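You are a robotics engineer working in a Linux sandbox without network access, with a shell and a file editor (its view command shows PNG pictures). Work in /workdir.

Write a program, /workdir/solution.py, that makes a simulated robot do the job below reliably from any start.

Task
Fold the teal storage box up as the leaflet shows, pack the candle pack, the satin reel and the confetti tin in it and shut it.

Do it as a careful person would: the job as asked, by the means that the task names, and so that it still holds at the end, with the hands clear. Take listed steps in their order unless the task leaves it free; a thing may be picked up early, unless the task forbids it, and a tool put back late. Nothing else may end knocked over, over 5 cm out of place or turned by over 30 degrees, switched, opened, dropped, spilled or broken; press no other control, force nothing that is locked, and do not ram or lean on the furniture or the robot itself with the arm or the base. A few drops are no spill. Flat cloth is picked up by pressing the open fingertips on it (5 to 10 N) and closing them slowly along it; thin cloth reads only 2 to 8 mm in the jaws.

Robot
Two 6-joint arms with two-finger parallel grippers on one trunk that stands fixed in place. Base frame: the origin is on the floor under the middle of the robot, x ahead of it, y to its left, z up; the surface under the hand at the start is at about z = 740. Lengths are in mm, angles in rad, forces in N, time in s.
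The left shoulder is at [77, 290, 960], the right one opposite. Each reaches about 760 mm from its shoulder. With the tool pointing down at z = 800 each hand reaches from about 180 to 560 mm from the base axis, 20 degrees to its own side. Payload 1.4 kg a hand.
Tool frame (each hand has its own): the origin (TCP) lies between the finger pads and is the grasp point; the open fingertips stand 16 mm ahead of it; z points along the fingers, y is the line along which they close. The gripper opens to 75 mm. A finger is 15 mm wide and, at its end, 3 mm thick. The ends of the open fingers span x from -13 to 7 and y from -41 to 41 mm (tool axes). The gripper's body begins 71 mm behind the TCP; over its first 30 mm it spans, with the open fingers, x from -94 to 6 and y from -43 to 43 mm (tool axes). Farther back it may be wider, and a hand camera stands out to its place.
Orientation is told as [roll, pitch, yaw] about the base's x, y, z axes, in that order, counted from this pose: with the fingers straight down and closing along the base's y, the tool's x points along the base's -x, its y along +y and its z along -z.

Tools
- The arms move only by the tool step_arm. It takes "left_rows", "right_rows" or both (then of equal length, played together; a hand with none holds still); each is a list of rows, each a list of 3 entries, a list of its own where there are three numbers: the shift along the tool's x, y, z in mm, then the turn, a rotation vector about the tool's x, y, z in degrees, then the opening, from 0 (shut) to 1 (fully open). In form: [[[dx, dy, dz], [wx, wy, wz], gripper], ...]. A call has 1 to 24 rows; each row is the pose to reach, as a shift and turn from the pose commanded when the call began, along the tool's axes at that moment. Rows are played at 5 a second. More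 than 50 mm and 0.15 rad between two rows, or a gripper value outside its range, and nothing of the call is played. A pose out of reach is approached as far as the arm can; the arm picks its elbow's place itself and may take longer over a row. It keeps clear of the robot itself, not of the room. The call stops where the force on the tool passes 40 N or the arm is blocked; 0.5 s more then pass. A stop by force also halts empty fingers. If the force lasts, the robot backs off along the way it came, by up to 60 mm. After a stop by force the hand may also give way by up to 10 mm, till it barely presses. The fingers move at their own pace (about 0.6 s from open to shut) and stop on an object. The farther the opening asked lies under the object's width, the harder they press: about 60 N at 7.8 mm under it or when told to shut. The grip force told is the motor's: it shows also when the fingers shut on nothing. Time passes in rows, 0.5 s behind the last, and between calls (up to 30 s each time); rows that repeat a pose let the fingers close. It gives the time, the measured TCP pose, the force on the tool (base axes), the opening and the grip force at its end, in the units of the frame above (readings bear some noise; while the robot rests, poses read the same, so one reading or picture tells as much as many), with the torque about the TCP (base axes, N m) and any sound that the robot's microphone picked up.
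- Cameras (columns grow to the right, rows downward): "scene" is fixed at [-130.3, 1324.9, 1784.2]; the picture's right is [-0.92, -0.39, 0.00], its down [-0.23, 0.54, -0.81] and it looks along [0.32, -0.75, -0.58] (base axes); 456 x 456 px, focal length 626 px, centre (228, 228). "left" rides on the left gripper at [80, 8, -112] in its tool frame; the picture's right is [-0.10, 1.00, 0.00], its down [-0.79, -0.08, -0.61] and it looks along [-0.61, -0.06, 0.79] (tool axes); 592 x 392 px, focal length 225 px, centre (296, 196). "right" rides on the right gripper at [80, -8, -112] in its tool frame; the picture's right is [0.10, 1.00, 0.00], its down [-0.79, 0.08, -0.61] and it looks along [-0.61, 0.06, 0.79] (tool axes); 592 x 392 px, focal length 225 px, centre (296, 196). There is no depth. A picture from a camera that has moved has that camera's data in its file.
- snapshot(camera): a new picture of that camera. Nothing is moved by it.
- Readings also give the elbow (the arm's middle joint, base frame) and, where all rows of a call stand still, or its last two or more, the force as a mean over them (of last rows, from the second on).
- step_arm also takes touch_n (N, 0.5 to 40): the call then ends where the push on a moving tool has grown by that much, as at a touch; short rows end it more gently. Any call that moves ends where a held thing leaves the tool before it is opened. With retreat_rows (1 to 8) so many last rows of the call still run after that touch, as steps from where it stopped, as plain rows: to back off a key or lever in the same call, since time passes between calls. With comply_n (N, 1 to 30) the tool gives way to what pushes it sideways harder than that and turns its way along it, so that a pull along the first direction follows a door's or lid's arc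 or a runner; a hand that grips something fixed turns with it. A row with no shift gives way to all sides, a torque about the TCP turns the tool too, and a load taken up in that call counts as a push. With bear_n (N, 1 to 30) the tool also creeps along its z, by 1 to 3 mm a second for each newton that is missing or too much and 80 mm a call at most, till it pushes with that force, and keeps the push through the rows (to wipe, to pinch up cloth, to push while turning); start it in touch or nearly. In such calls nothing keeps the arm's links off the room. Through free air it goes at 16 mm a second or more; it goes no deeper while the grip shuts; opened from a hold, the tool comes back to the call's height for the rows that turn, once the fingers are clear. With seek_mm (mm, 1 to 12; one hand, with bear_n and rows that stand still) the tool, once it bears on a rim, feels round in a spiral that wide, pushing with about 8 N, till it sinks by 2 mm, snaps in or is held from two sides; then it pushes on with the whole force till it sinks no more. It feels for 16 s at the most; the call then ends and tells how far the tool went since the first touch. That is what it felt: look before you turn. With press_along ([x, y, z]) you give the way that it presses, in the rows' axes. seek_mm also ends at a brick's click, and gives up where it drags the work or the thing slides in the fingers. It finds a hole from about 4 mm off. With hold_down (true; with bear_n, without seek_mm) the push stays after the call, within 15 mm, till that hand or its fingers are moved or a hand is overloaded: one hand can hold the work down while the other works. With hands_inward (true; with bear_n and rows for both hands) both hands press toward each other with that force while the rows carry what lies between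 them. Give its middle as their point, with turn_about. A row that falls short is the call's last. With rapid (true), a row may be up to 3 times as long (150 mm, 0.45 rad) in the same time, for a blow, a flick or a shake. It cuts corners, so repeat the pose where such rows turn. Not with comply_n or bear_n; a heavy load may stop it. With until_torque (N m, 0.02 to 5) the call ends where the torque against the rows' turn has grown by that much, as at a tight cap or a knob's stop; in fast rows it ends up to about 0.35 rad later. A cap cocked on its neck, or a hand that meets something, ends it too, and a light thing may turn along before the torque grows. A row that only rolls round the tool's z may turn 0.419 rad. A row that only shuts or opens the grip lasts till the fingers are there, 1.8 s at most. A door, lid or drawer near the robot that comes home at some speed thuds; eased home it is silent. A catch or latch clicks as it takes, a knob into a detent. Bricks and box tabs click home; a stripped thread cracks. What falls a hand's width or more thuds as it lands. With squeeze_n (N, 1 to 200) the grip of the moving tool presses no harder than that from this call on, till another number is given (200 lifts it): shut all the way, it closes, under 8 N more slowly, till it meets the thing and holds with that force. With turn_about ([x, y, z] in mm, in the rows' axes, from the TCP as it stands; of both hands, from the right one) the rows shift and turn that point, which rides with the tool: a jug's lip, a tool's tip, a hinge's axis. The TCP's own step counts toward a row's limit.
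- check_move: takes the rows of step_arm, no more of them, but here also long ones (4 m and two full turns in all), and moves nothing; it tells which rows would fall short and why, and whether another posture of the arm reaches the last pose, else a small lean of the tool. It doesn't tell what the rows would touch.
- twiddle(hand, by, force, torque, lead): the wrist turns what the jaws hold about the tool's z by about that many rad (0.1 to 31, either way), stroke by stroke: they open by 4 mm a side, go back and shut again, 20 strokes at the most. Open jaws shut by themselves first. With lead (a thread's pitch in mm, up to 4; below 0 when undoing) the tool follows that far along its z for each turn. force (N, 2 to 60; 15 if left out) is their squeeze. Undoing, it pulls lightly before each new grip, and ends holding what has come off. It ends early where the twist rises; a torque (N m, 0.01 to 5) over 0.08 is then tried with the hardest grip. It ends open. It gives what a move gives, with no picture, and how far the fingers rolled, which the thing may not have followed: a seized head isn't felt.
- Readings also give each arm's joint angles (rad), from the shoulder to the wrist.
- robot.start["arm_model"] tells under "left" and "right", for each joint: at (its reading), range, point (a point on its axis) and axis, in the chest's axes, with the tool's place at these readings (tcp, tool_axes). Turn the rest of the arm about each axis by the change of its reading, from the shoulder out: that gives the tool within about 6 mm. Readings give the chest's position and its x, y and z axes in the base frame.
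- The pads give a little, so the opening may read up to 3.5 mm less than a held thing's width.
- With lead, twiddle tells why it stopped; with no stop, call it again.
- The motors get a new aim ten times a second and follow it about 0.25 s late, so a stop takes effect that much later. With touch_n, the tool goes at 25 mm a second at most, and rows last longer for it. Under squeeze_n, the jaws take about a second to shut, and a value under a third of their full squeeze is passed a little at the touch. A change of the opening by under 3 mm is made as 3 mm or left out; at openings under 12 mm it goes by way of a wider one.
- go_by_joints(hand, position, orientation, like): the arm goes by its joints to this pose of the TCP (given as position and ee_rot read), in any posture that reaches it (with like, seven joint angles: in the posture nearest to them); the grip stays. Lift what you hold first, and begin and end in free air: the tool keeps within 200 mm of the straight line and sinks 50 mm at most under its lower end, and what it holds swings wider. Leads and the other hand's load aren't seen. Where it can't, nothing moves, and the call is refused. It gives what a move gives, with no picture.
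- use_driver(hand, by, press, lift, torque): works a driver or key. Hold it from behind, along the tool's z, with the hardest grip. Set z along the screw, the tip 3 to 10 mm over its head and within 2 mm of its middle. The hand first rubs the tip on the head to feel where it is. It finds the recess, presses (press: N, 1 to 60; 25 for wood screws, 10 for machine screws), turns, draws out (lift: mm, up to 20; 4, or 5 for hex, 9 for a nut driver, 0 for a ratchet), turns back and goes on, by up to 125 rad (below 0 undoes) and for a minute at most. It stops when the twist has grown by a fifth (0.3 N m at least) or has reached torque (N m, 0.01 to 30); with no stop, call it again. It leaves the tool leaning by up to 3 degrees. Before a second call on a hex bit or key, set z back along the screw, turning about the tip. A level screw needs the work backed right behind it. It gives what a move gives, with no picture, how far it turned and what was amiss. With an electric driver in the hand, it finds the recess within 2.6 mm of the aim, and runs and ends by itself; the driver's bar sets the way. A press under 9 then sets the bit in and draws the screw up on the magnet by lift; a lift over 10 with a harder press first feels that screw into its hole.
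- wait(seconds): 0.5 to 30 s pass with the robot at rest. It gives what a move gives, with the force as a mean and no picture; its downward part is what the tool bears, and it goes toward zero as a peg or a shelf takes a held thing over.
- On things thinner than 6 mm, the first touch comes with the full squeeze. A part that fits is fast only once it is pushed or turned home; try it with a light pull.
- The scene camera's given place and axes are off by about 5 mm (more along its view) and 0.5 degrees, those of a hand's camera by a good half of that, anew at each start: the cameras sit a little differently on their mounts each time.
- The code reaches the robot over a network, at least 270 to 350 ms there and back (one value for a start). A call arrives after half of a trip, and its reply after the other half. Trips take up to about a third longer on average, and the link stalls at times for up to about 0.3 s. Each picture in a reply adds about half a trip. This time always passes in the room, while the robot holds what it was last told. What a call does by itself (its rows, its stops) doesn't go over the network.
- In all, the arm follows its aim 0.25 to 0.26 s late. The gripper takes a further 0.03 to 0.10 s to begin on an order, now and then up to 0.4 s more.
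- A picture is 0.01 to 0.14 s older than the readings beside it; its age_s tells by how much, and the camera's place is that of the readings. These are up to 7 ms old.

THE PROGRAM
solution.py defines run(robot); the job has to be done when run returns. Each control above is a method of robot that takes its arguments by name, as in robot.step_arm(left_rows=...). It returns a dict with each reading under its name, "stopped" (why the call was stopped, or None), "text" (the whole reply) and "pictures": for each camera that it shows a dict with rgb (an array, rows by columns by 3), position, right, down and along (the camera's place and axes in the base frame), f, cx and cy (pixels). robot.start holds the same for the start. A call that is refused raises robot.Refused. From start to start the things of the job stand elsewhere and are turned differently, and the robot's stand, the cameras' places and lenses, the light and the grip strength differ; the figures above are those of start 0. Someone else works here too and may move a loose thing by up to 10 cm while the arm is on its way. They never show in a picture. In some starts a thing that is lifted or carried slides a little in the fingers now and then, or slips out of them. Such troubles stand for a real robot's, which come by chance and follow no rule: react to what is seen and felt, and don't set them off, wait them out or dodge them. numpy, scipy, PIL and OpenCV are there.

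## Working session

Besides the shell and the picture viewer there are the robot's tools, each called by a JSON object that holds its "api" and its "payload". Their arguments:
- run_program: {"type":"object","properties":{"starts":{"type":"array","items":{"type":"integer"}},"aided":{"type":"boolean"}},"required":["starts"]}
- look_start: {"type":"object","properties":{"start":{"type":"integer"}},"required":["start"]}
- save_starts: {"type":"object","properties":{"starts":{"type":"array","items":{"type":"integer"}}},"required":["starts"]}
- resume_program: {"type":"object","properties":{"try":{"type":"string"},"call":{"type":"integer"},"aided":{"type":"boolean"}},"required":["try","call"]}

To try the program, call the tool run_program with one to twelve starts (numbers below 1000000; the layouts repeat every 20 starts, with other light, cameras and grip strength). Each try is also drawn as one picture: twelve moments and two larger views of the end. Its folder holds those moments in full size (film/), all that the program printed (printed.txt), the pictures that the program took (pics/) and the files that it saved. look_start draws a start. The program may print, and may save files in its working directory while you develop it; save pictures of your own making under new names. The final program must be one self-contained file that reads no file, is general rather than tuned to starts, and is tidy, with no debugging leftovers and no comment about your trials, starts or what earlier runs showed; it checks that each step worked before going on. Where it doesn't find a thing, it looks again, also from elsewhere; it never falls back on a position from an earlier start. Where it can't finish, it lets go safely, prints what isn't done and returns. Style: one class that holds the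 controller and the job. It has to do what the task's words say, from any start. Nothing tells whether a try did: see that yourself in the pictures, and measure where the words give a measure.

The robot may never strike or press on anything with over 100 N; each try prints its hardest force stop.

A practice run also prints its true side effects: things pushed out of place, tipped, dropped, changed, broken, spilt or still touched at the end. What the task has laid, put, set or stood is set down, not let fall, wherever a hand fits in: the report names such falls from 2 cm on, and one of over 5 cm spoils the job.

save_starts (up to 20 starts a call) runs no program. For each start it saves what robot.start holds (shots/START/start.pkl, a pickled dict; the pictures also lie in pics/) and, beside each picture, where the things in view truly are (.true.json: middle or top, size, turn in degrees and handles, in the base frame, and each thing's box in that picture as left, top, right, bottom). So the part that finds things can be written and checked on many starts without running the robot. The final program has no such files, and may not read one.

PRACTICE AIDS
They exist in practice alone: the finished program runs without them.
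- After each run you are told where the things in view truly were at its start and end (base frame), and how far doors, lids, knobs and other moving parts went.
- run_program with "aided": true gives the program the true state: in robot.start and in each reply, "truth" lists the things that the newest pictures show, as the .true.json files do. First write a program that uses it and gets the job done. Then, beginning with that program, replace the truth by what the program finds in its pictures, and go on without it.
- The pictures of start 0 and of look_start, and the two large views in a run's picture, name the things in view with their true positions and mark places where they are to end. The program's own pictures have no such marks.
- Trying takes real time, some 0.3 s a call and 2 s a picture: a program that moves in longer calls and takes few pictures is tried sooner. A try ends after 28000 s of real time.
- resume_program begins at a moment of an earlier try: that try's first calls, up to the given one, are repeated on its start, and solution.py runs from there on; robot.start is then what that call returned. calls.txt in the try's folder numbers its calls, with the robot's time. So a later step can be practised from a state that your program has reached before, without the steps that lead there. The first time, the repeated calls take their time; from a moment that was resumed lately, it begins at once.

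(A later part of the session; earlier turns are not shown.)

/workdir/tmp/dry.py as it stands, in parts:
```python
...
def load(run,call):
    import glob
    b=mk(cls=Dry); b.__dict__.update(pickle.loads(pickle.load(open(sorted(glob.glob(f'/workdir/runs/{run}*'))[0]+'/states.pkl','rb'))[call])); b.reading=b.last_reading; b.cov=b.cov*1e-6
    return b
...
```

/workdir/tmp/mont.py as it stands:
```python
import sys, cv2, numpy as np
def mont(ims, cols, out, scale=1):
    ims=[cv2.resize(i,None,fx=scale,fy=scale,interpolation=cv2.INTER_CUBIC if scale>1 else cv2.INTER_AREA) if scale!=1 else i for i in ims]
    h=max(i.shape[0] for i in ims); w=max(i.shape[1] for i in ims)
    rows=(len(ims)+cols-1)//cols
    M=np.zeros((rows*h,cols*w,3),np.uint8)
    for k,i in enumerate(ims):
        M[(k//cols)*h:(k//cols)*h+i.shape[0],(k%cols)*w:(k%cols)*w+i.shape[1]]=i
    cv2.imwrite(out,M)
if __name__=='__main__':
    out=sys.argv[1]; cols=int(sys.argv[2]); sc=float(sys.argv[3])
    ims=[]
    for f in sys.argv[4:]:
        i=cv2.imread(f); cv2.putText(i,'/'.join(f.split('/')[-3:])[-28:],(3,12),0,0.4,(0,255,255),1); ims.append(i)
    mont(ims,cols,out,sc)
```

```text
truly, parts that move: teal storage box right inner wall turns from 90 (shut) to 0 (open) degrees: 0 at the start, -0.1 to 110.9 on the way, 99.6 at the end; teal storage box front wall turns from 90 (shut) to 0 (open) degrees: 0 at the start, 0 to 123.8 on the way, 89.7 at the end; teal storage box right wall top turns from 90 (shut) to 0 (open) degrees: 0 at the start, -0.1 to 98.7 on the way, 79.6 at the end; teal storage box right front ear turns from 90 (shut) to 0 (open) degrees: -0 at the start, -0 to 159 on the way, 89.5 at the end; teal storage box left front ear turns from 90 (shut) to 0 (open) degrees: -0 at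 the start, -0.3 to 157.4 on the way, 89.5 at the end; teal storage box right outer wall turns from 90 (shut) to 0 (open) degrees: -0 at the start, -0.4 to 90.4 on the way, 89.6 at the end; teal storage box left outer wall turns from 90 (shut) to 0 (open) degrees: -0 at the start, -0 to 90.4 on the way, 89.6 at the end; teal storage box back wall turns from 90 (shut) to 0 (open) degrees: -0 at the start, -0 to 89.5 on the way, 89.4 at the end

start 4: the program ran to its end; ended at 344 s after 179 calls; force stops 0; side effects: box right front ear is still touched; box right back ear is still touched; box left inner is still touched; picture: runs/081_start4/film.png
truly, at the start (base frame, mm): teal storage box middle [423.0, 131.0, 741.0], turned -117.0 degrees; candle pack middle [539.0, -184.0, 753.0], turned -81.0 degrees; teal storage box inside top [427.0, 129.0, 743.0], turned -117.0 degrees; satin reel middle [445.0, -193.0, 754.0], turned -94.0 degrees; confetti tin middle [365.0, -201.0, 754.0], turned -74.0 degrees; teal storage box right inner wall middle [335.0, -39.0, 741.0], turned to 0.0 degrees (shut 90.0, open 0.0); teal storage box right front ear middle [294.0, 68.0, 741.0], turned to -0.0 degrees (shut 90.0, open 0.0); teal storage box right wall top middle [351.0, -10.0, 741.0], turned to 0.0 degrees (shut 90.0, open 0.0); teal storage box front wall middle [346.0, 170.0, 741.0], turned to 0.0 degrees (shut 90.0, open 0.0); teal storage box right outer wall middle [366.0, 20.0, 741.0], turned to -0.0 degrees (shut 90.0, open 0.0); parts tray middle [460.0, -192.0, 745.0], turned -84.0 degrees; teal storage box right back ear middle [447.0, -11.0, 741.0], turned to 0.0 degrees (shut 90.0, open 0.0); teal storage box right lid wing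 middle [529.0, -42.0, 741.0], turned to 0.0 degrees (shut 90.0, open 0.0); teal storage box left front ear middle [400.0, 272.0, 741.0], turned to -0.0 degrees (shut 90.0, open 0.0); teal storage box back wall middle [501.0, 90.0, 741.0], turned to -0.0 degrees (shut 90.0, open 0.0); teal storage box left outer wall middle [480.0, 241.0, 741.0], turned to -0.0 degrees (shut 90.0, open 0.0)
truly, at the end (base frame, mm): teal storage box middle [390.0, 162.0, 741.0], turned -90.0 degrees; candle pack middle [539.0, -184.0, 753.0], turned -81.0 degrees; satin reel middle [445.0, -193.0, 754.0], turned -94.0 degrees; teal storage box right front ear middle [358.0, 72.0, 771.0], turned to 90.8 degrees (shut 90.0, open 0.0); teal storage box right back ear middle [420.0, 72.0, 770.0], turned to 90.6 degrees (shut 90.0, open 0.0); teal storage box right outer wall middle [390.0, 38.0, 742.0], turned to 0.7 degrees (shut 90.0, open 0.0); teal storage box left inner wall middle [390.0, 260.0, 807.0], turned to 73.7 degrees (shut 90.0, open 0.0); teal storage box left front ear middle [358.0, 252.0, 771.0], turned to 89.8 degrees (shut 90.0, open 0.0); teal storage box left wall top middle [390.0, 289.0, 796.0], turned to 34.5 degrees (shut 90.0, open 0.0); teal storage box right wall top middle [389.0, 4.0, 742.0], turned to 0.7 degrees (shut 90.0, open 0.0); teal storage box left outer wall middle [390.0, 272.0, 767.0], turned to 55.9 degrees (shut 90.0, open 0.0); teal storage box left back ear middle [421.0, 252.0, 770.0], turned to 89.2 degrees (shut 90.0, open 0.0); teal storage box left lid wing middle [446.0, 266.0, 858.0], turned to -1.5 degrees (shut 90.0, open 0.0); teal storage box right inner wall middle [389.0, -29.0, 743.0], turned to 0.2 degrees (shut 90.0,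 open 0.0); teal storage box front wall middle [333.0, 162.0, 772.0], turned to 88.8 degrees (shut 90.0, open 0.0); teal storage box back wall middle [446.0, 162.0, 772.0], turned to 91.5 degrees (shut 90.0, open 0.0)
truly, parts that move: teal storage box right inner wall turns from 90 (shut) to 0 (open) degrees: 0 at the start, 0 to 0.2 on the way, 0.2 at the end; teal storage box right front ear turns from 90 (shut) to 0 (open) degrees: -0 at the start, -0 to 160.2 on the way, 90.8 at the end; teal storage box right wall top turns from 90 (shut) to 0 (open) degrees: 0 at the start, -0.1 to 0.8 on the way, 0.7 at the end; teal storage box front wall turns from 90 (shut) to 0 (open) degrees: 0 at the start, 0 to 122.6 on the way, 88.8 at the end; teal storage box right outer wall turns from 90 (shut) to 0 (open) degrees: -0 at the start, -0 to 10.6 on the way, 0.7 at the end; teal storage box right back ear turns from 90 (shut) to 0 (open) degrees: 0 at the start, -7.9 to 150.6 on the way, 90.6 at the end; teal storage box right lid wing turns from 90 (shut) to 0 (open) degrees: 0 at the start, 0 to 0.2 on the way, 0.2 at the end; teal storage box left front ear turns from 90 (shut) to 0 (open) degrees: -0 at the start, -0.4 to 159.7 on the way, 89.8 at the end

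start 5: the program ran to its end; ended at 228 s after 112 calls; force stops 1, the hardest at 40 N; side effects: box front is still touched; box right front ear is still touched; box right back ear is still touched; picture: runs/081_start5/film.png
truly, at the start (base frame, mm): teal storage box middle [395.0, 164.0, 741.0], turned -108.0 degrees; candle pack middle [535.0, -164.0, 753.0], turned -86.0 degrees; teal storage box inside top [399.0, 162.0, 743.0], turned -108.0 degrees; satin reel middle [440.0, -166.0, 754.0], turned -99.0 degrees; confetti tin middle [360.0, -169.0, 754.0], turned -79.0 degrees; teal storage box front wall middle [313.0, 191.0, 741.0], turned to 0.0 degrees (shut 90.0, open 0.0); teal storage box left front ear middle [350.0, 300.0, 741.0], turned to -0.0 degrees (shut 90.0, open 0.0); teal storage box right front ear middle [278.0, 82.0, 741.0], turned to -0.0 degrees (shut 90.0, open 0.0); teal storage box left outer wall middle [434.0, 281.0, 741.0], turned to -0.0 degrees (shut 90.0, open 0.0); teal storage box right outer wall middle [356.0, 46.0, 741.0], turned to -0.0 degrees (shut 90.0, open 0.0); teal storage box back wall middle [478.0, 136.0, 741.0], turned to -0.0 degrees (shut 90.0, open 0.0); teal storage box left wall top middle [445.0, 314.0, 741.0], turned to 0.0 degrees (shut 90.0, open 0.0); teal storage box right wall top middle [346.0, 14.0, 741.0], turned to 0.0 degrees (shut 90.0, open 0.0); teal storage box left back ear middle [513.0, 246.0, 741.0], turned to 0.0 degrees (shut 90.0, open 0.0); teal storage box right back ear middle [440.0, 28.0, 741.0], turned to 0.0 degrees (shut 90.0, open 0.0); teal storage box left inner wall middle [456.0, 345.0, 741.0], turned to 0.0 degrees (shut 90.0, open 0.0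)
truly, at the end (base frame, mm): teal storage box middle [383.0, 159.0, 742.0], turned -90.0 degrees; candle pack middle [534.0, -164.0, 753.0], turned -86.0 degrees; teal storage box inside top [387.0, 159.0, 743.0], turned -90.0 degrees; satin reel middle [439.0, -166.0, 754.0], turned -99.0 degrees; confetti tin middle [357.0, -131.0, 754.0], turned -75.0 degrees; teal storage box right front ear middle [351.0, 67.0, 771.0], turned to 86.9 degrees (shut 90.0, open 0.0); teal storage box right outer wall middle [383.0, 35.0, 742.0], turned to 0.2 degrees (shut 90.0, open 0.0); teal storage box right back ear middle [414.0, 68.0, 770.0], turned to 86.9 degrees (shut 90.0, open 0.0); teal storage box front wall middle [326.0, 159.0, 772.0], turned to 89.3 degrees (shut 90.0, open 0.0); teal storage box left front ear middle [325.0, 273.0, 771.0], turned to -0.2 degrees (shut 90.0, open 0.0); teal storage box right wall top middle [383.0, 1.0, 742.0], turned to -0.1 degrees (shut 90.0, open 0.0); teal storage box right inner wall middle [384.0, -32.0, 742.0], turned to -0.0 degrees (shut 90.0, open 0.0); teal storage box left outer wall middle [382.0, 283.0, 742.0], turned to 0.6 degrees (shut 90.0, open 0.0); teal storage box back wall middle [439.0, 159.0, 772.0], turned to 90.6 degrees (shut 90.0, open 0.0); teal storage box right lid wing middle [439.0, 55.0, 858.0], turned to 0.2 degrees (shut 90.0, open 0.0); teal storage box left wall top middle [382.0, 317.0, 742.0], turned to 1.2 degrees (shut 90.0, open 0.0)
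truly, parts that move: teal storage box front wall turns from 90 (shut) to 0 (open) degrees: 0 at the start, 0 to 122.5 on the way, 89.3 at the end; teal storage box left front ear turns from 90 (shut) to 0 (open) degrees: -0 at the start, -0.2 to 0.2 on the way, -0.2 at the end; teal storage box right front ear turns from 90 (shut) to 0 (open) degrees: -0 at the start, -0 to 160.1 on the way, 86.9 at the end; teal storage box left outer wall turns from 90 (shut) to 0 (open) degrees: -0 at the start, -0 to 2.4 on the way, 0.6 at the end; teal storage box right outer wall turns from 90 (shut) to 0 (open) degrees: -0 at the start, -0 to 0.6 on the way, 0.2 at the end; teal storage box back wall turns from 90 (shut) to 0 (open) degrees: -0 at the start, -0 to 90.6 on the way, 90.6 at the end; teal storage box left wall top turns from 90 (shut) to 0 (open) degrees: 0 at the start, -0.1 to 3.1 on the way, 1.2 at the end; teal storage box right wall top turns from 90 (shut) to 0 (open) degrees: 0 at the start, -0.1 to 0 on the way, -0.1 at the end

start 6: the program ran to its end; ended at 198 s after 105 calls; force stops 0; side effects: box right front ear is still touched; box right back ear is still touched; picture: runs/081_start6/film.png
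truly, at the start (base frame, mm): teal storage box middle [392.0, 119.0, 741.0], turned -91.0 degrees; candle pack middle [538.0, -184.0, 753.0], turned -86.0 degrees; teal storage box inside top [396.0, 119.0, 743.0], turned -91.0 degrees; satin reel middle [443.0, -185.0, 754.0], turned -99.0 degrees; confetti tin middle [363.0, -186.0, 754.0], turned -79.0 degrees; teal storage box front wall middle [305.0, 121.0, 741.0], turned to 0.0 degrees (shut 90.0, open 0.0); teal storage box right front ear middle [304.0, 6.0, 741.0], turned to -0.0 degrees (shut 90.0, open 0.0); teal storage box right inner wall middle [389.0, -72.0, 741.0], turned to 0.0 degrees (shut 90.0, open 0.0); teal storage box right wall top middle [389.0, -39.0, 741.0], turned to 0.0 degrees (shut 90.0, open 0.0); teal storage box right outer wall middle [390.0, -5.0, 741.0], turned to -0.0 degrees (shut 90.0, open 0.0); parts tray middle [458.0, -185.0, 745.0], turned -89.0 degrees; teal storage box left front ear middle [308.0, 235.0, 741.0], turned to -0.0 degrees (shut 90.0, open 0.0); teal storage box left outer wall middle [393.0, 243.0, 741.0], turned to -0.0 degrees (shut 90.0, open 0.0); teal storage box right back ear middle [475.0, 3.0, 741.0], turned to 0.0 degrees (shut 90.0, open 0.0); teal storage box back wall middle [479.0, 118.0, 741.0], turned to -0.0 degrees (shut 90.0, open 0.0); teal storage box left wall top middle [394.0, 277.0, 741.0], turned to 0.0 degrees (shut 90.0, open 0.0)
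truly, at the end (base frame, mm): teal storage box middle [381.0, 157.0, 742.0], turned -90.0 degrees; candle pack middle [538.0, -184.0, 753.0], turned -86.0 degrees; teal storage box inside top [385.0, 157.0, 743.0], turned -90.0 degrees; satin reel middle [443.0, -185.0, 754.0], turned -99.0 degrees; confetti tin middle [363.0, -186.0, 754.0], turned -79.0 degrees; teal storage box right back ear middle [425.0, 68.0, 778.0], turned to 91.4 degrees (shut 90.0, open 0.0); teal storage box right front ear middle [350.0, 68.0, 771.0], turned to 92.6 degrees (shut 90.0, open 0.0); teal storage box right outer wall middle [382.0, 33.0, 742.0], turned to 0.3 degrees (shut 90.0, open 0.0); teal storage box right wall top middle [382.0, -1.0, 742.0], turned to -0.1 degrees (shut 90.0, open 0.0); teal storage box back wall middle [448.0, 158.0, 770.0], turned to 68.7 degrees (shut 90.0, open 0.0); teal storage box front wall middle [324.0, 157.0, 772.0], turned to 89.7 degrees (shut 90.0, open 0.0); teal storage box right inner wall middle [382.0, -34.0, 742.0], turned to -0.1 degrees (shut 90.0, open 0.0); teal storage box right lid wing middle [481.0, 53.0, 850.0], turned to 0.2 degrees (shut 90.0, open 0.0); teal storage box left front ear middle [323.0, 272.0, 771.0], turned to -0.4 degrees (shut 90.0, open 0.0); teal storage box left inner wall middle [380.0, 348.0, 745.0], turned to 1.2 degrees (shut 90.0, open 0.0); teal storage box left wall top middle [380.0, 315.0, 743.0], turned to 1.2 degrees (shut 90.0, open 0.0)
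truly, parts that move: teal storage box front wall turns from 90 (shut) to 0 (open) degrees: 0 at the start, 0 to 124.5 on the way, 89.7 at the end; teal storage box right front ear turns from 90 (shut) to 0 (open) degrees: -0 at the start, -0 to 159.5 on the way, 92.6 at the end; teal storage box right inner wall turns from 90 (shut) to 0 (open) degrees: 0 at the start, -0.1 to 0 on the way, -0.1 at the end; teal storage box right wall top turns from 90 (shut) to 0 (open) degrees: 0 at the start, -0.1 to 0 on the way, -0.1 at the end; teal storage box right outer wall turns from 90 (shut) to 0 (open) degrees: -0 at the start, -0.7 to 0.3 on the way, 0.3 at the end; teal storage box left front ear turns from 90 (shut) to 0 (open) degrees: -0 at the start, -0.4 to 0.3 on the way, -0.4 at the end; teal storage box left outer wall turns from 90 (shut) to 0 (open) degrees: -0 at the start, -0 to 2.4 on the way, 0.6 at the end; teal storage box right back ear turns from 90 (shut) to 0 (open) degrees: 0 at the start, -7.4 to 151.6 on the way, 91.4 at the end

start 7: the program ran to its end; ended at 85 s after 44 calls; force stops 1, the hardest at 40 N; side effects: box front is still touched; picture: runs/081_start7/film.png
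truly, at the start (base frame, mm): teal storage box middle [406.0, 146.0, 741.0], turned -119.0 degrees; candle pack middle [536.0, -181.0, 753.0], turned -71.0 degrees; teal storage box inside top [410.0, 144.0, 743.0], turned -119.0 degrees; satin reel middle [445.0, -207.0, 754.0], turned -84.0 degrees; confetti tin middle [368.0, -230.0, 754.0], turned -64.0 degrees; teal storage box right front ear middle [276.0, 86.0, 741.0], turned to -0.0 degrees (shut 90.0, open 0.0); teal storage box front wall middle [330.0, 188.0, 741.0], turned to 0.0 degrees (shut 90.0, open 0.0); teal storage box right outer wall middle [347.0, 37.0, 741.0], turned to -0.0 degrees (shut 90.0, open 0.0); teal storage box right wall top middle [331.0, 8.0, 741.0], turned to 0.0 degrees (shut 90.0, open 0.0); parts tray middle [459.0, -203.0, 745.0], turned -74.0 degrees; teal storage box right inner wall middle [315.0, -22.0, 741.0], turned to 0.0 degrees (shut 90.0, open 0.0); teal storage box right back ear middle [427.0, 4.0, 741.0], turned to 0.0 degrees (shut 90.0, open 0.0); teal storage box back wall middle [483.0, 105.0, 741.0], turned to -0.0 degrees (shut 90.0, open 0.0); teal storage box left front ear middle [386.0, 288.0, 741.0], turned to -0.0 degrees (shut 90.0, open 0.0); teal storage box left outer wall middle [466.0, 255.0, 741.0], turned to -0.0 degrees (shut 90.0, open 0.0); teal storage box right lid wing middle [509.0, -28.0, 741.0], turned to 0.0 degrees (shut 90.0, open 0.0)
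truly, at the end (base frame, mm): teal storage box middle [415.0, 142.0, 742.0], turned -119.0 degrees; candle pack middle [536.0, -181.0, 753.0], turned -71.0 degrees; teal storage box inside top [419.0, 140.0, 743.0], turned -119.0 degrees; satin reel middle [445.0, -207.0, 754.0], turned -84.0 degrees; confetti tin middle [368.0, -230.0, 754.0], turned -64.0 degrees; teal storage box front wall middle [345.0, 180.0, 760.0], turned to 38.8 degrees (shut 90.0, open 0.0); teal storage box left front ear middle [401.0, 281.0, 760.0], turned to 0.0 degrees (shut 90.0, open 0.0); teal storage box left outer wall middle [475.0, 251.0, 742.0], turned to 0.5 degrees (shut 90.0, open 0.0); teal storage box left wall top middle [491.0, 280.0, 742.0], turned to -0.1 degrees (shut 90.0, open 0.0); teal storage box left inner wall middle [507.0, 309.0, 742.0], turned to -0.1 degrees (shut 90.0, open 0.0); teal storage box right front ear middle [290.0, 79.0, 760.0], turned to -0.0 degrees (shut 90.0, open 0.0); teal storage box back wall middle [492.0, 100.0, 741.0], turned to 0.0 degrees (shut 90.0, open 0.0); teal storage box left back ear middle [546.0, 201.0, 742.0], turned to 0.2 degrees (shut 90.0, open 0.0); parts tray middle [459.0, -203.0, 745.0], turned -74.0 degrees; teal storage box right inner wall middle [323.0, -26.0, 742.0], turned to -0.0 degrees (shut 90.0, open 0.0); teal storage box right outer wall middle [355.0, 33.0, 742.0], turned to 0.2 degrees (shut 90.0, open 0.0)
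truly, parts that move: teal storage box right front ear turns from 90 (shut) to 0 (open) degrees: -0 at the start, -0 to -0 on the way, -0 at the end; teal storage box front wall turns from 90 (shut) to 0 (open) degrees: 0 at the start, 0 to 70.4 on the way, 38.8 at the end; teal storage box right outer wall turns from 90 (shut) to 0 (open) degrees: -0 at the start, -0 to 0.3 on the way, 0.2 at the end; teal storage box right wall top turns from 90 (shut) to 0 (open) degrees: 0 at the start, 0 to 0 on the way, -0 at the end; teal storage box right inner wall turns from 90 (shut) to 0 (open) degrees: 0 at the start, 0 to 0 on the way, -0 at the end; teal storage box right back ear turns from 90 (shut) to 0 (open) degrees: 0 at the start, 0 to 0 on the way, 0 at the end; teal storage box back wall turns from 90 (shut) to 0 (open) degrees: -0 at the start, -0.1 to 0.1 on the way, 0 at the end; teal storage box left front ear turns from 90 (shut) to 0 (open) degrees: -0 at the start, -0 to -0 on the way, 0 at the end

start 8: the program ran to its end; ended at 229 s after 115 calls; force stops 0; side effects: box right front ear is still touched; box right back ear is still touched; picture: runs/081_start8/film.png
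truly, at the start (base frame, mm): teal storage box middle [431.0, 136.0, 741.0], turned -61.0 degrees; candle pack middle [523.0, -178.0, 753.0], turned -77.0 degrees; teal storage box inside top [434.0, 138.0, 743.0], turned -61.0 degrees; satin reel middle [430.0, -194.0, 754.0], turned -90.0 degrees; confetti tin middle [351.0, -208.0, 754.0], turned -70.0 degrees; teal storage box front wall middle [355.0, 94.0, 741.0], turned to 0.0 degrees (shut 90.0, open 0.0); teal storage box left front ear middle [300.0, 195.0, 741.0], turned to -0.0 degrees (shut 90.0, open 0.0); parts tray middle [444.0, -192.0, 745.0], turned -80.0 degrees; teal storage box left outer wall middle [370.0, 245.0, 741.0], turned to -0.0 degrees (shut 90.0, open 0.0); teal storage box right front ear middle [412.0, -6.0, 741.0], turned to -0.0 degrees (shut 90.0, open 0.0); teal storage box left wall top middle [354.0, 274.0, 741.0], turned to 0.0 degrees (shut 90.0, open 0.0); teal storage box left inner wall middle [338.0, 303.0, 741.0], turned to 0.0 degrees (shut 90.0, open 0.0); teal storage box right outer wall middle [491.0, 28.0, 741.0], turned to -0.0 degrees (shut 90.0, open 0.0); teal storage box back wall middle [507.0, 179.0, 741.0], turned to -0.0 degrees (shut 90.0, open 0.0); teal storage box left back ear middle [450.0, 278.0, 741.0], turned to 0.0 degrees (shut 90.0, open 0.0); teal storage box right wall top middle [507.0, -2.0, 741.0], turned to 0.0 degrees (shut 90.0, open 0.0)
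truly, at the end (base frame, mm): teal storage box middle [378.0, 158.0, 742.0], turned -90.0 degrees; candle pack middle [523.0, -178.0, 753.0], turned -77.0 degrees; teal storage box inside top [382.0, 158.0, 743.0], turned -90.0 degrees; satin reel middle [430.0, -194.0, 754.0], turned -90.0 degrees; confetti tin middle [351.0, -208.0, 754.0], turned -70.0 degrees; teal storage box right front ear middle [347.0, 69.0, 771.0], turned to 92.0 degrees (shut 90.0, open 0.0); teal storage box right back ear middle [416.0, 69.0, 775.0], turned to 91.8 degrees (shut 90.0, open 0.0); teal storage box right outer wall middle [379.0, 34.0, 742.0], turned to 0.2 degrees (shut 90.0, open 0.0); teal storage box right wall top middle [379.0, 0.0, 742.0], turned to -0.1 degrees (shut 90.0, open 0.0); teal storage box front wall middle [321.0, 158.0, 772.0], turned to 89.6 degrees (shut 90.0, open 0.0); teal storage box right inner wall middle [379.0, -33.0, 742.0], turned to -0.0 degrees (shut 90.0, open 0.0); teal storage box back wall middle [440.0, 159.0, 772.0], turned to 78.9 degrees (shut 90.0, open 0.0); teal storage box right lid wing middle [458.0, 54.0, 856.0], turned to 0.2 degrees (shut 90.0, open 0.0); teal storage box left front ear middle [320.0, 273.0, 771.0], turned to -0.3 degrees (shut 90.0, open 0.0); teal storage box left inner wall middle [377.0, 349.0, 744.0], turned to 1.2 degrees (shut 90.0, open 0.0); teal storage box left wall top middle [377.0, 316.0, 743.0], turned to 1.2 degrees (shut 90.0, open 0.0)
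truly, parts that move: teal storage box front wall turns from 90 (shut) to 0 (open) degrees: 0 at the start, 0 to 123.9 on the way, 89.6 at the end; teal storage box left front ear turns from 90 (shut) to 0 (open) degrees: -0 at the start, -0.4 to 0.3 on the way, -0.3 at the end; teal storage box left outer wall turns from 90 (shut) to 0 (open) degrees: -0 at the start, -0 to 2.4 on the way, 0.6 at the end; teal storage box right front ear turns from 90 (shut) to 0 (open) degrees: -0 at the start, -0 to 160 on the way, 92 at the end; teal storage box left wall top turns from 90 (shut) to 0 (open) degrees: 0 at the start, -0.1 to 3.9 on the way, 1.2 at the end; teal storage box left inner wall turns from 90 (shut) to 0 (open) degrees: 0 at the start, -0.1 to 1.3 on the way, 1.2 at the end; teal storage box right outer wall turns from 90 (shut) to 0 (open) degrees: -0 at the start, -0.5 to 0.3 on the way, 0.2 at the end; teal storage box back wall turns from 90 (shut) to 0 (open) degrees: -0 at the start, -0 to 86.6 on the way, 78.9 at the end

start 9: the program ran to its end; ended at 338 s after 178 calls; force stops 0; side effects: box flap is still touched; picture: runs/081_start9/film.png
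truly, at the start (base frame, mm): teal storage box middle [374.0, 166.0, 741.0], turned -97.0 degrees; candle pack middle [523.0, -197.0, 753.0], turned -84.0 degrees; teal storage box inside top [378.0, 166.0, 743.0], turned -97.0 degrees; satin reel middle [428.0, -203.0, 754.0], turned -97.0 degrees; confetti tin middle [348.0, -208.0, 754.0], turned -77.0 degrees; teal storage box front wall middle [288.0, 178.0, 741.0], turned to 0.0 degrees (shut 90.0, open 0.0); teal storage box right front ear middle [274.0, 64.0, 741.0], turned to -0.0 degrees (shut 90.0, open 0.0); teal storage box right outer wall middle [358.0, 43.0, 741.0], turned to -0.0 degrees (shut 90.0, open 0.0); teal storage box right wall top middle [353.0, 10.0, 741.0], turned to 0.0 degrees (shut 90.0, open 0.0); teal storage box back wall middle [460.0, 155.0, 741.0], turned to -0.0 degrees (shut 90.0, open 0.0); teal storage box right inner wall middle [349.0, -23.0, 741.0], turned to 0.0 degrees (shut 90.0, open 0.0); teal storage box right back ear middle [444.0, 41.0, 741.0], turned to 0.0 degrees (shut 90.0, open 0.0); teal storage box left front ear middle [304.0, 292.0, 741.0], turned to -0.0 degrees (shut 90.0, open 0.0); teal storage box left outer wall middle [390.0, 289.0, 741.0], turned to -0.0 degrees (shut 90.0, open 0.0); teal storage box left wall top middle [394.0, 323.0, 741.0], turned to 0.0 degrees (shut 90.0, open 0.0); teal storage box left back ear middle [474.0, 269.0, 741.0], turned to 0.0 degrees (shut 90.0, open 0.0)
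truly, at the end (base frame, mm): teal storage box middle [387.0, 128.0, 741.0], turned -83.0 degrees; candle pack middle [523.0, -197.0, 753.0], turned -84.0 degrees; teal storage box inside top [391.0, 128.0, 743.0], turned -83.0 degrees; satin reel middle [428.0, -203.0, 754.0], turned -97.0 degrees; confetti tin middle [348.0, -208.0, 754.0], turned -77.0 degrees; teal storage box right lid wing middle [456.0, 31.0, 858.0], turned to 0.2 degrees (shut 90.0, open 0.0); teal storage box right wall top middle [397.0, 38.0, 803.0], turned to 79.6 degrees (shut 90.0, open 0.0); teal storage box left lid wing middle [431.0, 238.0, 858.0], turned to 0.2 degrees (shut 90.0, open 0.0); teal storage box right back ear middle [429.0, 42.0, 771.0], turned to 89.5 degrees (shut 90.0, open 0.0); teal storage box right outer wall middle [398.0, 35.0, 772.0], turned to 89.6 degrees (shut 90.0, open 0.0); teal storage box right inner wall middle [397.0, 42.0, 774.0], turned to 99.6 degrees (shut 90.0, open 0.0); teal storage box right front ear middle [366.0, 34.0, 771.0], turned to 89.5 degrees (shut 90.0, open 0.0); teal storage box left wall top middle [376.0, 217.0, 803.0], turned to 79.6 degrees (shut 90.0, open 0.0); teal storage box lid middle [443.0, 134.0, 857.0], turned to 0.5 degrees (shut 90.0, open 0.0); teal storage box left outer wall middle [376.0, 220.0, 772.0], turned to 89.6 degrees (shut 90.0, open 0.0); teal storage box tuck flap middle [444.0, 134.0, 939.0], turned to -0.1 degrees (shut 90.0, open 0.0)
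truly, parts that move: teal storage box front wall turns from 90 (shut) to 0 (open) degrees: 0 at the start, 0 to 123.3 on the way, 89.9 at the end; teal storage box right front ear turns from 90 (shut) to 0 (open) degrees: -0 at the start, -0 to 158.6 on the way, 89.5 at the end; teal storage box right outer wall turns from 90 (shut) to 0 (open) degrees: -0 at the start, -0 to 90.4 on the way, 89.6 at the end; teal storage box right wall top turns from 90 (shut) to 0 (open) degrees: 0 at the start, -0.1 to 98.6 on the way, 79.6 at the end; teal storage box back wall turns from 90 (shut) to 0 (open) degrees: -0 at the start, -0 to 89.3 on the way, 89.2 at the end; teal storage box right inner wall turns from 90 (shut) to 0 (open) degrees: 0 at the start, 0 to 111.4 on the way, 99.6 at the end; teal storage box right back ear turns from 90 (shut) to 0 (open) degrees: 0 at the start, -6.7 to 151 on the way, 89.5 at the end; teal storage box left front ear turns from 90 (shut) to 0 (open) degrees: -0 at the start, -0.2 to 160.7 on the way, 89.5 at the end

start 10: the program ran to its end; ended at 365 s after 187 calls; force stops 0; side effects: box flap is still touched; picture: runs/081_start10/film.png
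truly, at the start (base frame, mm): teal storage box middle [382.0, 129.0, 741.0], turned -105.0 degrees; candle pack middle [518.0, -199.0, 753.0], turned -95.0 degrees; teal storage box inside top [385.0, 128.0, 743.0], turned -105.0 degrees; satin reel middle [424.0, -186.0, 754.0], turned -108.0 degrees; confetti tin middle [345.0, -175.0, 754.0], turned -88.0 degrees; parts tray middle [439.0, -188.0, 745.0], turned -98.0 degrees; teal storage box right inner wall middle [333.0, -55.0, 741.0], turned to 0.0 degrees (shut 90.0, open 0.0); teal storage box right front ear middle [269.0, 40.0, 741.0], turned to -0.0 degrees (shut 90.0, open 0.0); teal storage box right wall top middle [341.0, -23.0, 741.0], turned to 0.0 degrees (shut 90.0, open 0.0); teal storage box front wall middle [298.0, 152.0, 741.0], turned to 0.0 degrees (shut 90.0, open 0.0); teal storage box right outer wall middle [350.0, 9.0, 741.0], turned to -0.0 degrees (shut 90.0, open 0.0); teal storage box right back ear middle [435.0, -4.0, 741.0], turned to 0.0 degrees (shut 90.0, open 0.0); teal storage box left front ear middle [328.0, 262.0, 741.0], turned to -0.0 degrees (shut 90.0, open 0.0); teal storage box right lid wing middle [522.0, -16.0, 741.0], turned to 0.0 degrees (shut 90.0, open 0.0); teal storage box back wall middle [466.0, 107.0, 741.0], turned to -0.0 degrees (shut 90.0, open 0.0); teal storage box left outer wall middle [413.0, 249.0, 741.0], turned to -0.0 degrees (shut 90.0, open 0.0)
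truly, at the end (base frame, mm): teal storage box middle [387.0, 123.0, 742.0], turned -83.0 degrees; candle pack middle [518.0, -199.0, 753.0], turned -95.0 degrees; teal storage box inside top [391.0, 124.0, 743.0], turned -83.0 degrees; satin reel middle [424.0, -186.0, 754.0], turned -108.0 degrees; confetti tin middle [345.0, -175.0, 754.0], turned -88.0 degrees; teal storage box right lid wing middle [454.0, 26.0, 858.0], turned to -0.8 degrees (shut 90.0, open 0.0); teal storage box right wall top middle [397.0, 33.0, 803.0], turned to 79.4 degrees (shut 90.0, open 0.0); teal storage box left lid wing middle [429.0, 233.0, 858.0], turned to 0.1 degrees (shut 90.0, open 0.0); teal storage box right outer wall middle [397.0, 30.0, 772.0], turned to 89.6 degrees (shut 90.0, open 0.0); teal storage box right back ear middle [428.0, 37.0, 770.0], turned to 89.5 degrees (shut 90.0, open 0.0); teal storage box right inner wall middle [396.0, 37.0, 774.0], turned to 99.8 degrees (shut 90.0, open 0.0); teal storage box left wall top middle [376.0, 213.0, 803.0], turned to 80.0 degrees (shut 90.0, open 0.0); teal storage box lid middle [441.0, 129.0, 857.0], turned to 0.5 degrees (shut 90.0, open 0.0); teal storage box tuck flap middle [440.0, 129.0, 939.0], turned to -0.1 degrees (shut 90.0, open 0.0); teal storage box left outer wall middle [376.0, 216.0, 772.0], turned to 89.6 degrees (shut 90.0, open 0.0); teal storage box left inner wall middle [377.0, 209.0, 774.0], turned to 99.3 degrees (shut 90.0, open 0.0)
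truly, parts that move: teal storage box right inner wall turns from 90 (shut) to 0 (open) degrees: 0 at the start, -0.1 to 110.5 on the way, 99.8 at the end; teal storage box right front ear turns from 90 (shut) to 0 (open) degrees: -0 at the start, -0 to 159.6 on the way, 89.6 at the end; teal storage box right wall top turns from 90 (shut) to 0 (open) degrees: 0 at the start, -0.1 to 92.1 on the way, 79.4 at the end; teal storage box front wall turns from 90 (shut) to 0 (open) degrees: 0 at the start, 0 to 123.9 on the way, 89.4 at the end; teal storage box right outer wall turns from 90 (shut) to 0 (open) degrees: -0 at the start, -0 to 90.4 on the way, 89.6 at the end; teal storage box right back ear turns from 90 (shut) to 0 (open) degrees: 0 at the start, -5.6 to 151.3 on the way, 89.5 at the end; teal storage box left front ear turns from 90 (shut) to 0 (open) degrees: -0 at the start, -0.4 to 161.3 on the way, 89.6 at the end; teal storage box right lid wing turns from 90 (shut) to 0 (open) degrees: 0 at the start, -0.8 to 0.2 on the way, -0.8 at the end
```

```bash
cd /workdir && ./S 0 | grep -v MOVED; for s in 3 6; do echo == $s; tail -22 runs/081_start$s/log.txt | cut -c1-200; done
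```

```text
081_start1: [0][12][41][71][88][122][142][169][176][200][226][248][275][284][294] shut the lid
[303] FINISHED
[303] end 564.5 cpu 30
081_start10: [0][12][50][80][97][128][149][176][183] pack the confetti tin
[187] FAIL the box has shifted ['stow_good', 'pick_good', 'find_good', 'look']
[187] end 364.1 cpu 18
081_start2: [0][12][50][80][97][128] roll and lock the left wall
[171] FAIL the tabs of the left wall did not click ['close_left', 'roll_side', 'lock_side']
[171] end 339.4 cpu 15
081_start3: [0][12][39][69][86][117][137][164][171] pack the confetti tin
[175] FAIL the box has shifted ['stow_good', 'pick_good', 'find_good', 'look']
[175] end 325.9 cpu 16
081_start4: [0][12][48][84][101][135] roll and lock the left wall
[179] FAIL the tabs of the left wall did not click ['close_left', 'roll_side', 'lock_side']
[179] end 343.1 cpu 15
081_start5: [0][12][48][84][101] fold the left ears in
[112] !! ['stops so far: 1, the hardest at 40 N', 'stopped in row 6 (right hand): the force on the tool passed its limit at 40 N (the readings are from after the']
[112] FAIL a move fell short: stopped in row 6 (right hand): the force on the tool passed its limit at 40 N (the readings are from after the stop); the commanded pose is now the measured one ['fold_le
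[112] end 227.7 cpu 12
081_start6: [0][12][40][70][87] fold the left ears in
[105] FAIL the right ears are not both held ['fold_left_ears', 'hold_ears']
[105] end 196.6 cpu 10
081_start7: [0][12] raise the front wall
[44] !! ['stops so far: 1, the hardest at 40 N', 'stopped in row 4 (left hand): the force on the tool passed its limit at 40 N (the readings are from after the ']
[44] FAIL a move fell short: stopped in row 4 (left hand): the force on the tool passed its limit at 40 N (the readings are from after the stop); the commanded pose is now the measured one ['raise_fro
[44] end 84.4 cpu 6
081_start8: [0][12][50][80][97] fold the left ears in
[115] FAIL the right ears are not both held ['fold_left_ears', 'hold_ears']
[115] end 227.9 cpu 12
081_start9: [0][12][41][71][88][120][140][167][174] pack the confetti tin
[178] FAIL the box has shifted ['stow_good', 'pick_good', 'find_good', 'look']
[178] end 337.4 cpu 16
== 3
[158]   lock_side r 92,-3,25 off 2,-1,-2 g10.4
[159] !! ['heard: click, click']
[159]   lock_side r 94,-3,25 off 1,-2,-3 g13.9
[160]   let_go r 96,-3,23 off 2,0,-2 g27.9
[161]   lock_side r 91,-6,21 off 1,-2,-3 g27.9
[162]   let_go r 91,-35,71 off 0,1,-1 g30.9
[164] lock_side LOOK l101/116 r160/201 m4  box 392,162 y-88 (-3+3-0 y+1) Rt=81 Ri=99
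[164] STEP set the box ready
[165]   present_box r 240,-55,105 off 0,0,-0 g30.9
[166]   reshape l -20,-7,22 off -1,1,1 g8.7
[167]   let_go l -90,-35,75 off -0,2,1 g29.7
[168]   present_box l -148,-37,105 off 1,0,2 g29.7
[169]   home l -239,-29,134 off 1,-2,-1 g74.7
[171] present_box LOOK l74/157 r260/317 m4  box 393,90 y-90 (-5+4-0 y+1)
[171] STEP pack the confetti tin
[172]   find_good r 263,38,119 off 3,2,-1 g74.9
[173] find_good LOOK r62/109 m5  box 392,90 y-90 (-4+4-0 y+1)
[173] SPOT confetti tin None |T candle [241.2 125.8  13.4] y-75 t0 satin  [258.6  32.5  14.4] y-88 t0 confet [274.2 -45.8  14.4] y-68 t0
[174]   find_good r 112,38,119 off 1,1,-1 g74.9
[175] find_good LOOK r153/268 m5 MOVED 35 box 383,123 y-83 (-2+3-0 y-0)
[175] FAIL the box has shifted ['stow_good', 'pick_good', 'find_good', 'look']
[175] end 325.9 cpu 16
== 6
[78]   fold_ear r 163,-21,61 off 0,0,1 g0.0
[80] fold_ear LOOK l99/199 r210/347 m3  box 388,159 y-90 (-6-3-0 y+0) Rfe=91(T94)
[81]   fold_ear r 143,91,25 off 11,7,2 g0.0
[83]   fold_ear r 56,45,41 off -0,7,7 g0.0
[84]   fold_ear r 120,26,31 off 2,-2,-5 g0.0
[85]   fold_ear r 161,28,67 off -2,0,1 g0.0
[87] fold_ear LOOK l93/176 r294/386 m2  box 388,159 y-90 (-7-2-0 y+0) B=68 Rfe=91(T94) Rbe=95(T89)
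[87] STEP fold the left ears in
[88]   hold_ears r 92,-10,76 off 1,-0,1 g44.9
[90] hold_ears LOOK l94/171 r260/340 m2  box 388,159 y-90 (-7-2-0 y-0) Rfe=91(T94) Rbe=95(T89)
[91]   hold_ears r 93,13,24 off 2,-1,-1 g44.9
[93] hold_ears LOOK l82/146 r191/262 m2  box 388,159 y-90 (-7-2-0 y-0) Rfe=91(T94) Rbe=95(T89)
[94]   hold_ears r 92,13,25 off 1,-1,-0 g44.9
[98]   hold_ears r 89,16,28 off -2,2,3 g2.8
[99] jaws r 89,16,28 off -2,2,3 g2.8
[100]   hold_ears r 83,12,24 off -8,4,14 g3.9
[101]   hold_ears r 88,14,27 off 5,2,2 g2.1
[102]   let_go l -71,-60,71 off 0,-1,-1 g39.8
[103]   hold_ears l -190,-30,119 off 0,-0,-1 g39.8
[105] hold_ears LOOK l128/286 r176/202 m5  box 385,161 y-89 (-4-4+1 y-1) F=93(T90) Rfe=89(T93) Rbe=89
[105] FAIL the right ears are not both held ['fold_left_ears', 'hold_ears']
[105] end 196.6 cpu 10
```

```bash
cd /workdir && cat show.py; for s in 1 2 3 4 5 8 9 10; do echo == $s; grep -A16 "STEP fold the left ears" runs/081_start$s/log.txt | grep -vE "let_go|-190|STEP|fold_left_ears|fold_ear" | sed -n '4,12p' | cut -c1-130; done; ./show.py 081_start3 1 0.6 173
```

```text
#!/usr/bin/env python3
"""show.py run cols scale calls..."""
import sys,glob,cv2
sys.path.insert(0,'/workdir/tmp')
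from mont import mont
d=sorted(glob.glob(f'/workdir/runs/{sys.argv[1]}*'))[-1]; ims=[]
for c in sys.argv[4:]:
    i=cv2.imread(f'{d}/v{int(c):03d}.jpg')
    if i.shape[1]>1000: i=i[150:]
    else: i=cv2.resize(i,(634,634))
    cv2.putText(i,c,(5,35),0,1.2,(0,255,255),2); ims.append(i)
mont(ims,int(sys.argv[2]),'/workdir/tmp/a.png',float(sys.argv[3]))
== 1
[94] hold_ears LOOK l107/170 r181/252 m2  box 389,161 y-90 (+3+0-0 y-0) Rbe=95(T89)
[95]   hold_ears r 92,13,26 off 1,-1,1 g45.1
[99]   hold_ears r 92,14,25 off 1,-0,-0 g2.8
[100] jaws r 92,14,25 off 1,-0,-0 g2.8
[101]   hold_ears r 93,-1,3 off 2,-9,-7 g3.1
[102]   hold_ears r 93,-0,4 off -0,1,1 g2.4
[106] hold_ears LOOK l116/200 r139/172 m4  box 387,160 y-90 (+4+1-0 y-0) B=90 Rbe=89
== 2
[103] hold_ears LOOK l98/175 r191/255 m2  box 386,160 y-90 (+1+6+1 y+1) Rbe=95(T89)
[104]   hold_ears r 92,13,25 off 1,-1,-0 g44.2
[105]   hold_ears r 92,14,25 off 1,-0,-0 g2.6
[106] jaws r 92,14,25 off 1,-0,-0 g2.6
[107]   hold_ears r 91,-3,2 off 0,-11,-8 g3.1
[108]   hold_ears r 91,-2,3 off -0,0,0 g2.1
[110]   hold_ears l -189,-31,120 off 1,-1,-0 g40.0
[112] hold_ears LOOK l118/214 r158/185 m5  box 383,164 y-90 (+4+2-0 y+1) B=92 Rbe=89
== 3
[92] hold_ears LOOK l116/180 r176/244 m2  box 388,160 y-90 (-5+2-0 y+1) Rbe=95(T90)
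[93]   hold_ears r 92,14,25 off 1,0,-0 g44.7
[94]   hold_ears r 91,14,25 off 0,0,-0 g2.8
[95] jaws r 91,14,25 off 0,0,-0 g2.8
[96]   hold_ears r 92,-2,3 off 1,-10,-7 g3.1
[97]   hold_ears r 92,-1,3 off -0,1,0 g2.3
[101] hold_ears LOOK l125/220 r138/159 m5  box 385,162 y-90 (-2+0-0 y+1) B=89 Rbe=89
== 4
[107] hold_ears LOOK l95/175 r177/229 m2  box 387,161 y-90 (+5+1-0 y+0) Rfe=91(T94) Rbe=93(T88)
[108]   hold_ears r 89,13,27 off -2,-1,2 g44.5
[112]   hold_ears r 90,15,25 off -1,1,-0 g2.9
[113] jaws r 90,15,25 off -1,1,-0 g2.9
[114]   hold_ears r 91,-1,3 off 0,-9,-7 g2.9
[115]   hold_ears r 91,-1,3 off 0,1,0 g2.2
[117]   hold_ears l -191,-31,121 off -1,-1,1 g39.4
[119] hold_ears LOOK l98/197 r150/173 m5  box 384,163 y-90 (+8-1-0 y+0) B=92 Rfe=89 Rbe=89
== 5
[107] hold_ears LOOK l105/176 r180/238 m2  box 389,160 y-90 (-7-1-0 y+0) Rfe=91(T94) Rbe=94(T88)
[108]   hold_ears r 92,13,24 off 1,-1,-1 g45.0
[110]   hold_ears r 91,14,25 off -0,0,-0 g2.7
[111] jaws r 91,14,25 off -0,0,-0 g2.7
[112] !! ['stops so far: 1, the hardest at 40 N', 'stopped in row 6 (right hand): the force on the tool passed its limit at 40 N (
[112] end 227.7 cpu 12
== 8
[103] hold_ears LOOK l106/153 r174/257 m2  box 390,161 y-90 (-12-3-0 y-0) Rfe=91(T94) Rbe=95(T89)
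[104]   hold_ears r 92,13,25 off 1,-1,0 g44.5
[108]   hold_ears r 91,13,24 off -0,-1,-1 g2.3
[109] jaws r 91,13,24 off -0,-1,-1 g2.3
[110]   hold_ears r 89,5,14 off -3,-3,4 g2.3
[111]   hold_ears r 88,5,15 off -0,1,1 g2.3
[115] hold_ears LOOK l132/227 r168/199 m5  box 387,162 y-89 (-9-4+1 y-1) B=78 Rfe=89(T92) Rbe=89(T92)
[115] end 227.9 cpu 12
== 9
[94] hold_ears LOOK l92/161 r174/230 m2  box 388,161 y-90 (+1+2+1 y+1) Rbe=94(T89)
[95]   hold_ears r 93,14,25 off 2,-0,-0 g44.6
[97]   hold_ears r 92,14,24 off 1,-0,-1 g2.6
[98] jaws r 92,14,24 off 1,-0,-1 g2.6
[99]   hold_ears r 93,-2,2 off 2,-10,-8 g3.3
[100]   hold_ears r 93,-1,3 off -0,0,0 g2.3
[102]   hold_ears l -189,-30,120 off 1,0,-0 g39.6
[104] hold_ears LOOK l103/193 r147/169 m4  box 384,162 y-90 (+5+1-0 y+1) B=90 Rfe=89 Rbe=89(T86)
== 10
[103] hold_ears LOOK l77/141 r180/234 m2  box 389,161 y-90 (+1-0-0 y+1) Rfe=90(T94) Rbe=94(T89)
[104]   hold_ears r 92,14,26 off 1,0,1 g45.0
[105]   hold_ears r 91,14,25 off 0,-0,-0 g2.9
[106] jaws r 91,14,25 off 0,-0,-0 g2.9
[107]   hold_ears r 92,-1,4 off 1,-9,-6 g3.2
[108]   hold_ears r 91,-1,4 off -1,1,1 g2.2
[112] hold_ears LOOK l96/193 r156/181 m5  box 386,164 y-89 (+4-3-0 y+0) B=91 Rfe=89 Rbe=89
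```

View /workdir/tmp/a.png

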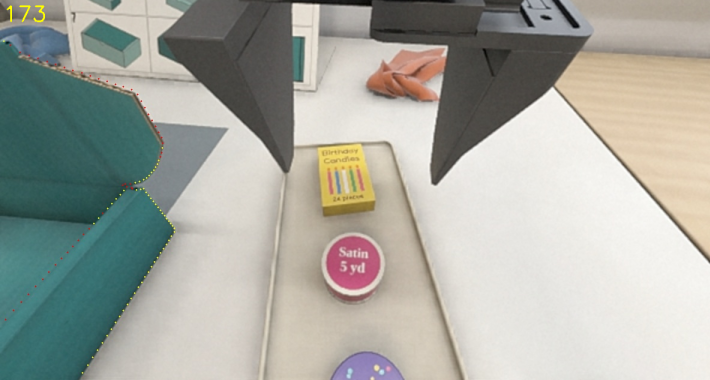

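```bash
cd /workdir && cat > tmp/rd.py <<'E'
import pickle,sys,glob,numpy as np
d=sorted(glob.glob(f'/workdir/runs/{sys.argv[1]}'))[-1]; S=pickle.load(open(d+'/states.pkl','rb')); h=sys.argv[2]
o=[]
for c in range(int(sys.argv[3]),int(sys.argv[4])+1):
    if c in S:
        r=pickle.loads(S[c])['last_reading']; o.append('%d: t%.1f g%.1f N%.0f F%s'%(c,r['time_s'],r[h+'_finger_gap'],r[h+'_gripper_force'],np.round(r[h+'_contact_force']).astype(int).tolist()))
print(sys.argv[1],' | '.join(o))
E
for a in "1 95 102" "2 104 108" "3 93 97" "4 108 115" "5 108 112" "6 94 101" "8 104 111" "9 95 100"; do set -- $a; python3 tmp/rd.py 081_start$1 right $2 $3; done; python3 tmp/rd.py 081_start7 left 40 44;  python3 tmp/rd.py 081_start7 left 15 19; sed -n '95,99p' runs/081_start6/calls.txt | cut -c1-200; grep -B3 -A1 '^\[44\]' runs/081_start7/log.txt | cut -c1-100
```

```text
081_start1 95: t181.4 g45.1 N0 F[-1, 1, 0] | 96: t182.4 g45.1 N0 F[-1, 0, 0] | 97: t183.5 g45.1 N0 F[-1, -1, 0] | 98: t184.5 g45.1 N0 F[0, -1, 0] | 99: t188.7 g2.8 N8 F[1, 2, 0] | 100: t189.9 g2.8 N8 F[1, 2, -1] | 101: t192.4 g3.1 N5 F[0, -2, 13] | 102: t194.6 g2.4 N51 F[0, -2, 11]
081_start2 104: t202.5 g44.2 N0 F[-1, 0, 1] | 105: t206.8 g2.6 N10 F[-1, -2, 2] | 106: t208.0 g2.6 N9 F[-1, -2, 1] | 107: t210.5 g3.1 N6 F[1, 3, 14] | 108: t212.7 g2.1 N57 F[0, -1, 11]
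081_start3 93: t174.3 g44.7 N0 F[0, 0, 0] | 94: t178.5 g2.8 N9 F[0, 0, 1] | 95: t179.7 g2.8 N9 F[0, 0, 1] | 96: t182.1 g3.1 N6 F[2, 1, 13] | 97: t184.3 g2.3 N57 F[-3, -4, 10]
081_start4 108: t207.7 g44.5 N0 F[-1, 2, 0] | 109: t208.7 g44.5 N0 F[1, 3, 2] | 110: t209.7 g44.5 N0 F[0, -1, 0] | 111: t210.7 g44.5 N0 F[-2, -2, 0] | 112: t214.9 g2.9 N8 F[0, 0, 0] | 113: t216.1 g2.9 N8 F[0, -1, 0] | 114: t218.5 g2.9 N9 F[2, 1, 12] | 115: t220.8 g2.2 N51 F[-1, -3, 10]
081_start5 108: t218.8 g45.0 N0 F[0, -1, -1] | 109: t219.9 g45.0 N0 F[1, 2, 0] | 110: t224.5 g2.7 N9 F[0, -1, 0] | 111: t225.8 g2.7 N9 F[0, 0, 0] | 112: t227.7 g3.1 N6 F[0, 1, 0]
081_start6 94: t179.2 g44.9 N0 F[-1, 1, 1] | 95: t180.2 g44.9 N0 F[-2, -1, 0] | 96: t181.3 g44.9 N0 F[0, 0, 1] | 97: t182.3 g44.9 N0 F[-1, -1, 0] | 98: t186.5 g2.8 N8 F[-1, 0, 1] | 99: t187.8 g2.8 N8 F[0, -1, 0] | 100: t190.2 g3.9 N10 F[1, 0, 16] | 101: t192.7 g2.1 N56 F[0, -1, 8]
081_start8 104: t210.4 g44.5 N0 F[0, -1, 0] | 105: t211.5 g44.5 N0 F[-2, -3, 2] | 106: t212.7 g44.5 N0 F[1, 3, 1] | 107: t213.8 g44.5 N0 F[-2, -4, 0] | 108: t217.9 g2.3 N26 F[-1, -2, 1] | 109: t219.2 g2.3 N25 F[-2, -3, 2] | 110: t221.8 g2.3 N26 F[2, 1, 15] | 111: t223.9 g2.3 N27 F[2, 2, 7]
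081_start9 95: t183.1 g44.6 N0 F[0, 1, -1] | 96: t184.1 g44.6 N0 F[3, 6, -1] | 97: t188.2 g2.6 N8 F[1, 1, -1] | 98: t189.4 g2.6 N8 F[0, 1, -1] | 99: t191.9 g3.3 N5 F[2, 3, 12] | 100: t194.1 g2.3 N51 F[-1, -3, 10]
081_start7 40: t77.6 g74.6 N0 F[0, 0, 2] | 41: t77.6 g74.6 N0 F[0, 0, 2] | 42: t81.3 g74.6 N0 F[2, -2, 10] | 43: t82.9 g66.3 N0 F[-5, 1, 14] | 44: t84.4 g56.8 N0 F[1, 0, 0]
081_start7 15: t23.2 g74.9 N0 F[-2, 1, 10] | 16: t24.9 g67.0 N6 F[-5, 3, 16] | 17: t26.6 g66.3 N11 F[-7, 2, 22] | 18: t32.2 g48.8 N0 F[-4, 3, 16] | 19: t35.3 g74.6 N0 F[4, -2, -1]
95 180.2 s step_arm
96 181.3 s step_arm
97 182.3 s step_arm
98 186.5 s step_arm
99 187.8 s step_arm
[41] pinch_front LOOK l134/186 m1  box 418,146 y-119 (-2-5+1 y-0)
[42]   pinch_front l -55,-81,1 off 0,-2,2 g74.6
[43]   pinch_front l -54,-81,1 off 1,-4,2 g66.3
[44] !! ['stops so far: 1, the hardest at 40 N', 'stopped in row 4 (left hand): the force on the too
[44] FAIL a move fell short: stopped in row 4 (left hand): the force on the tool passed its limit at
[44] end 84.4 cpu 6
```

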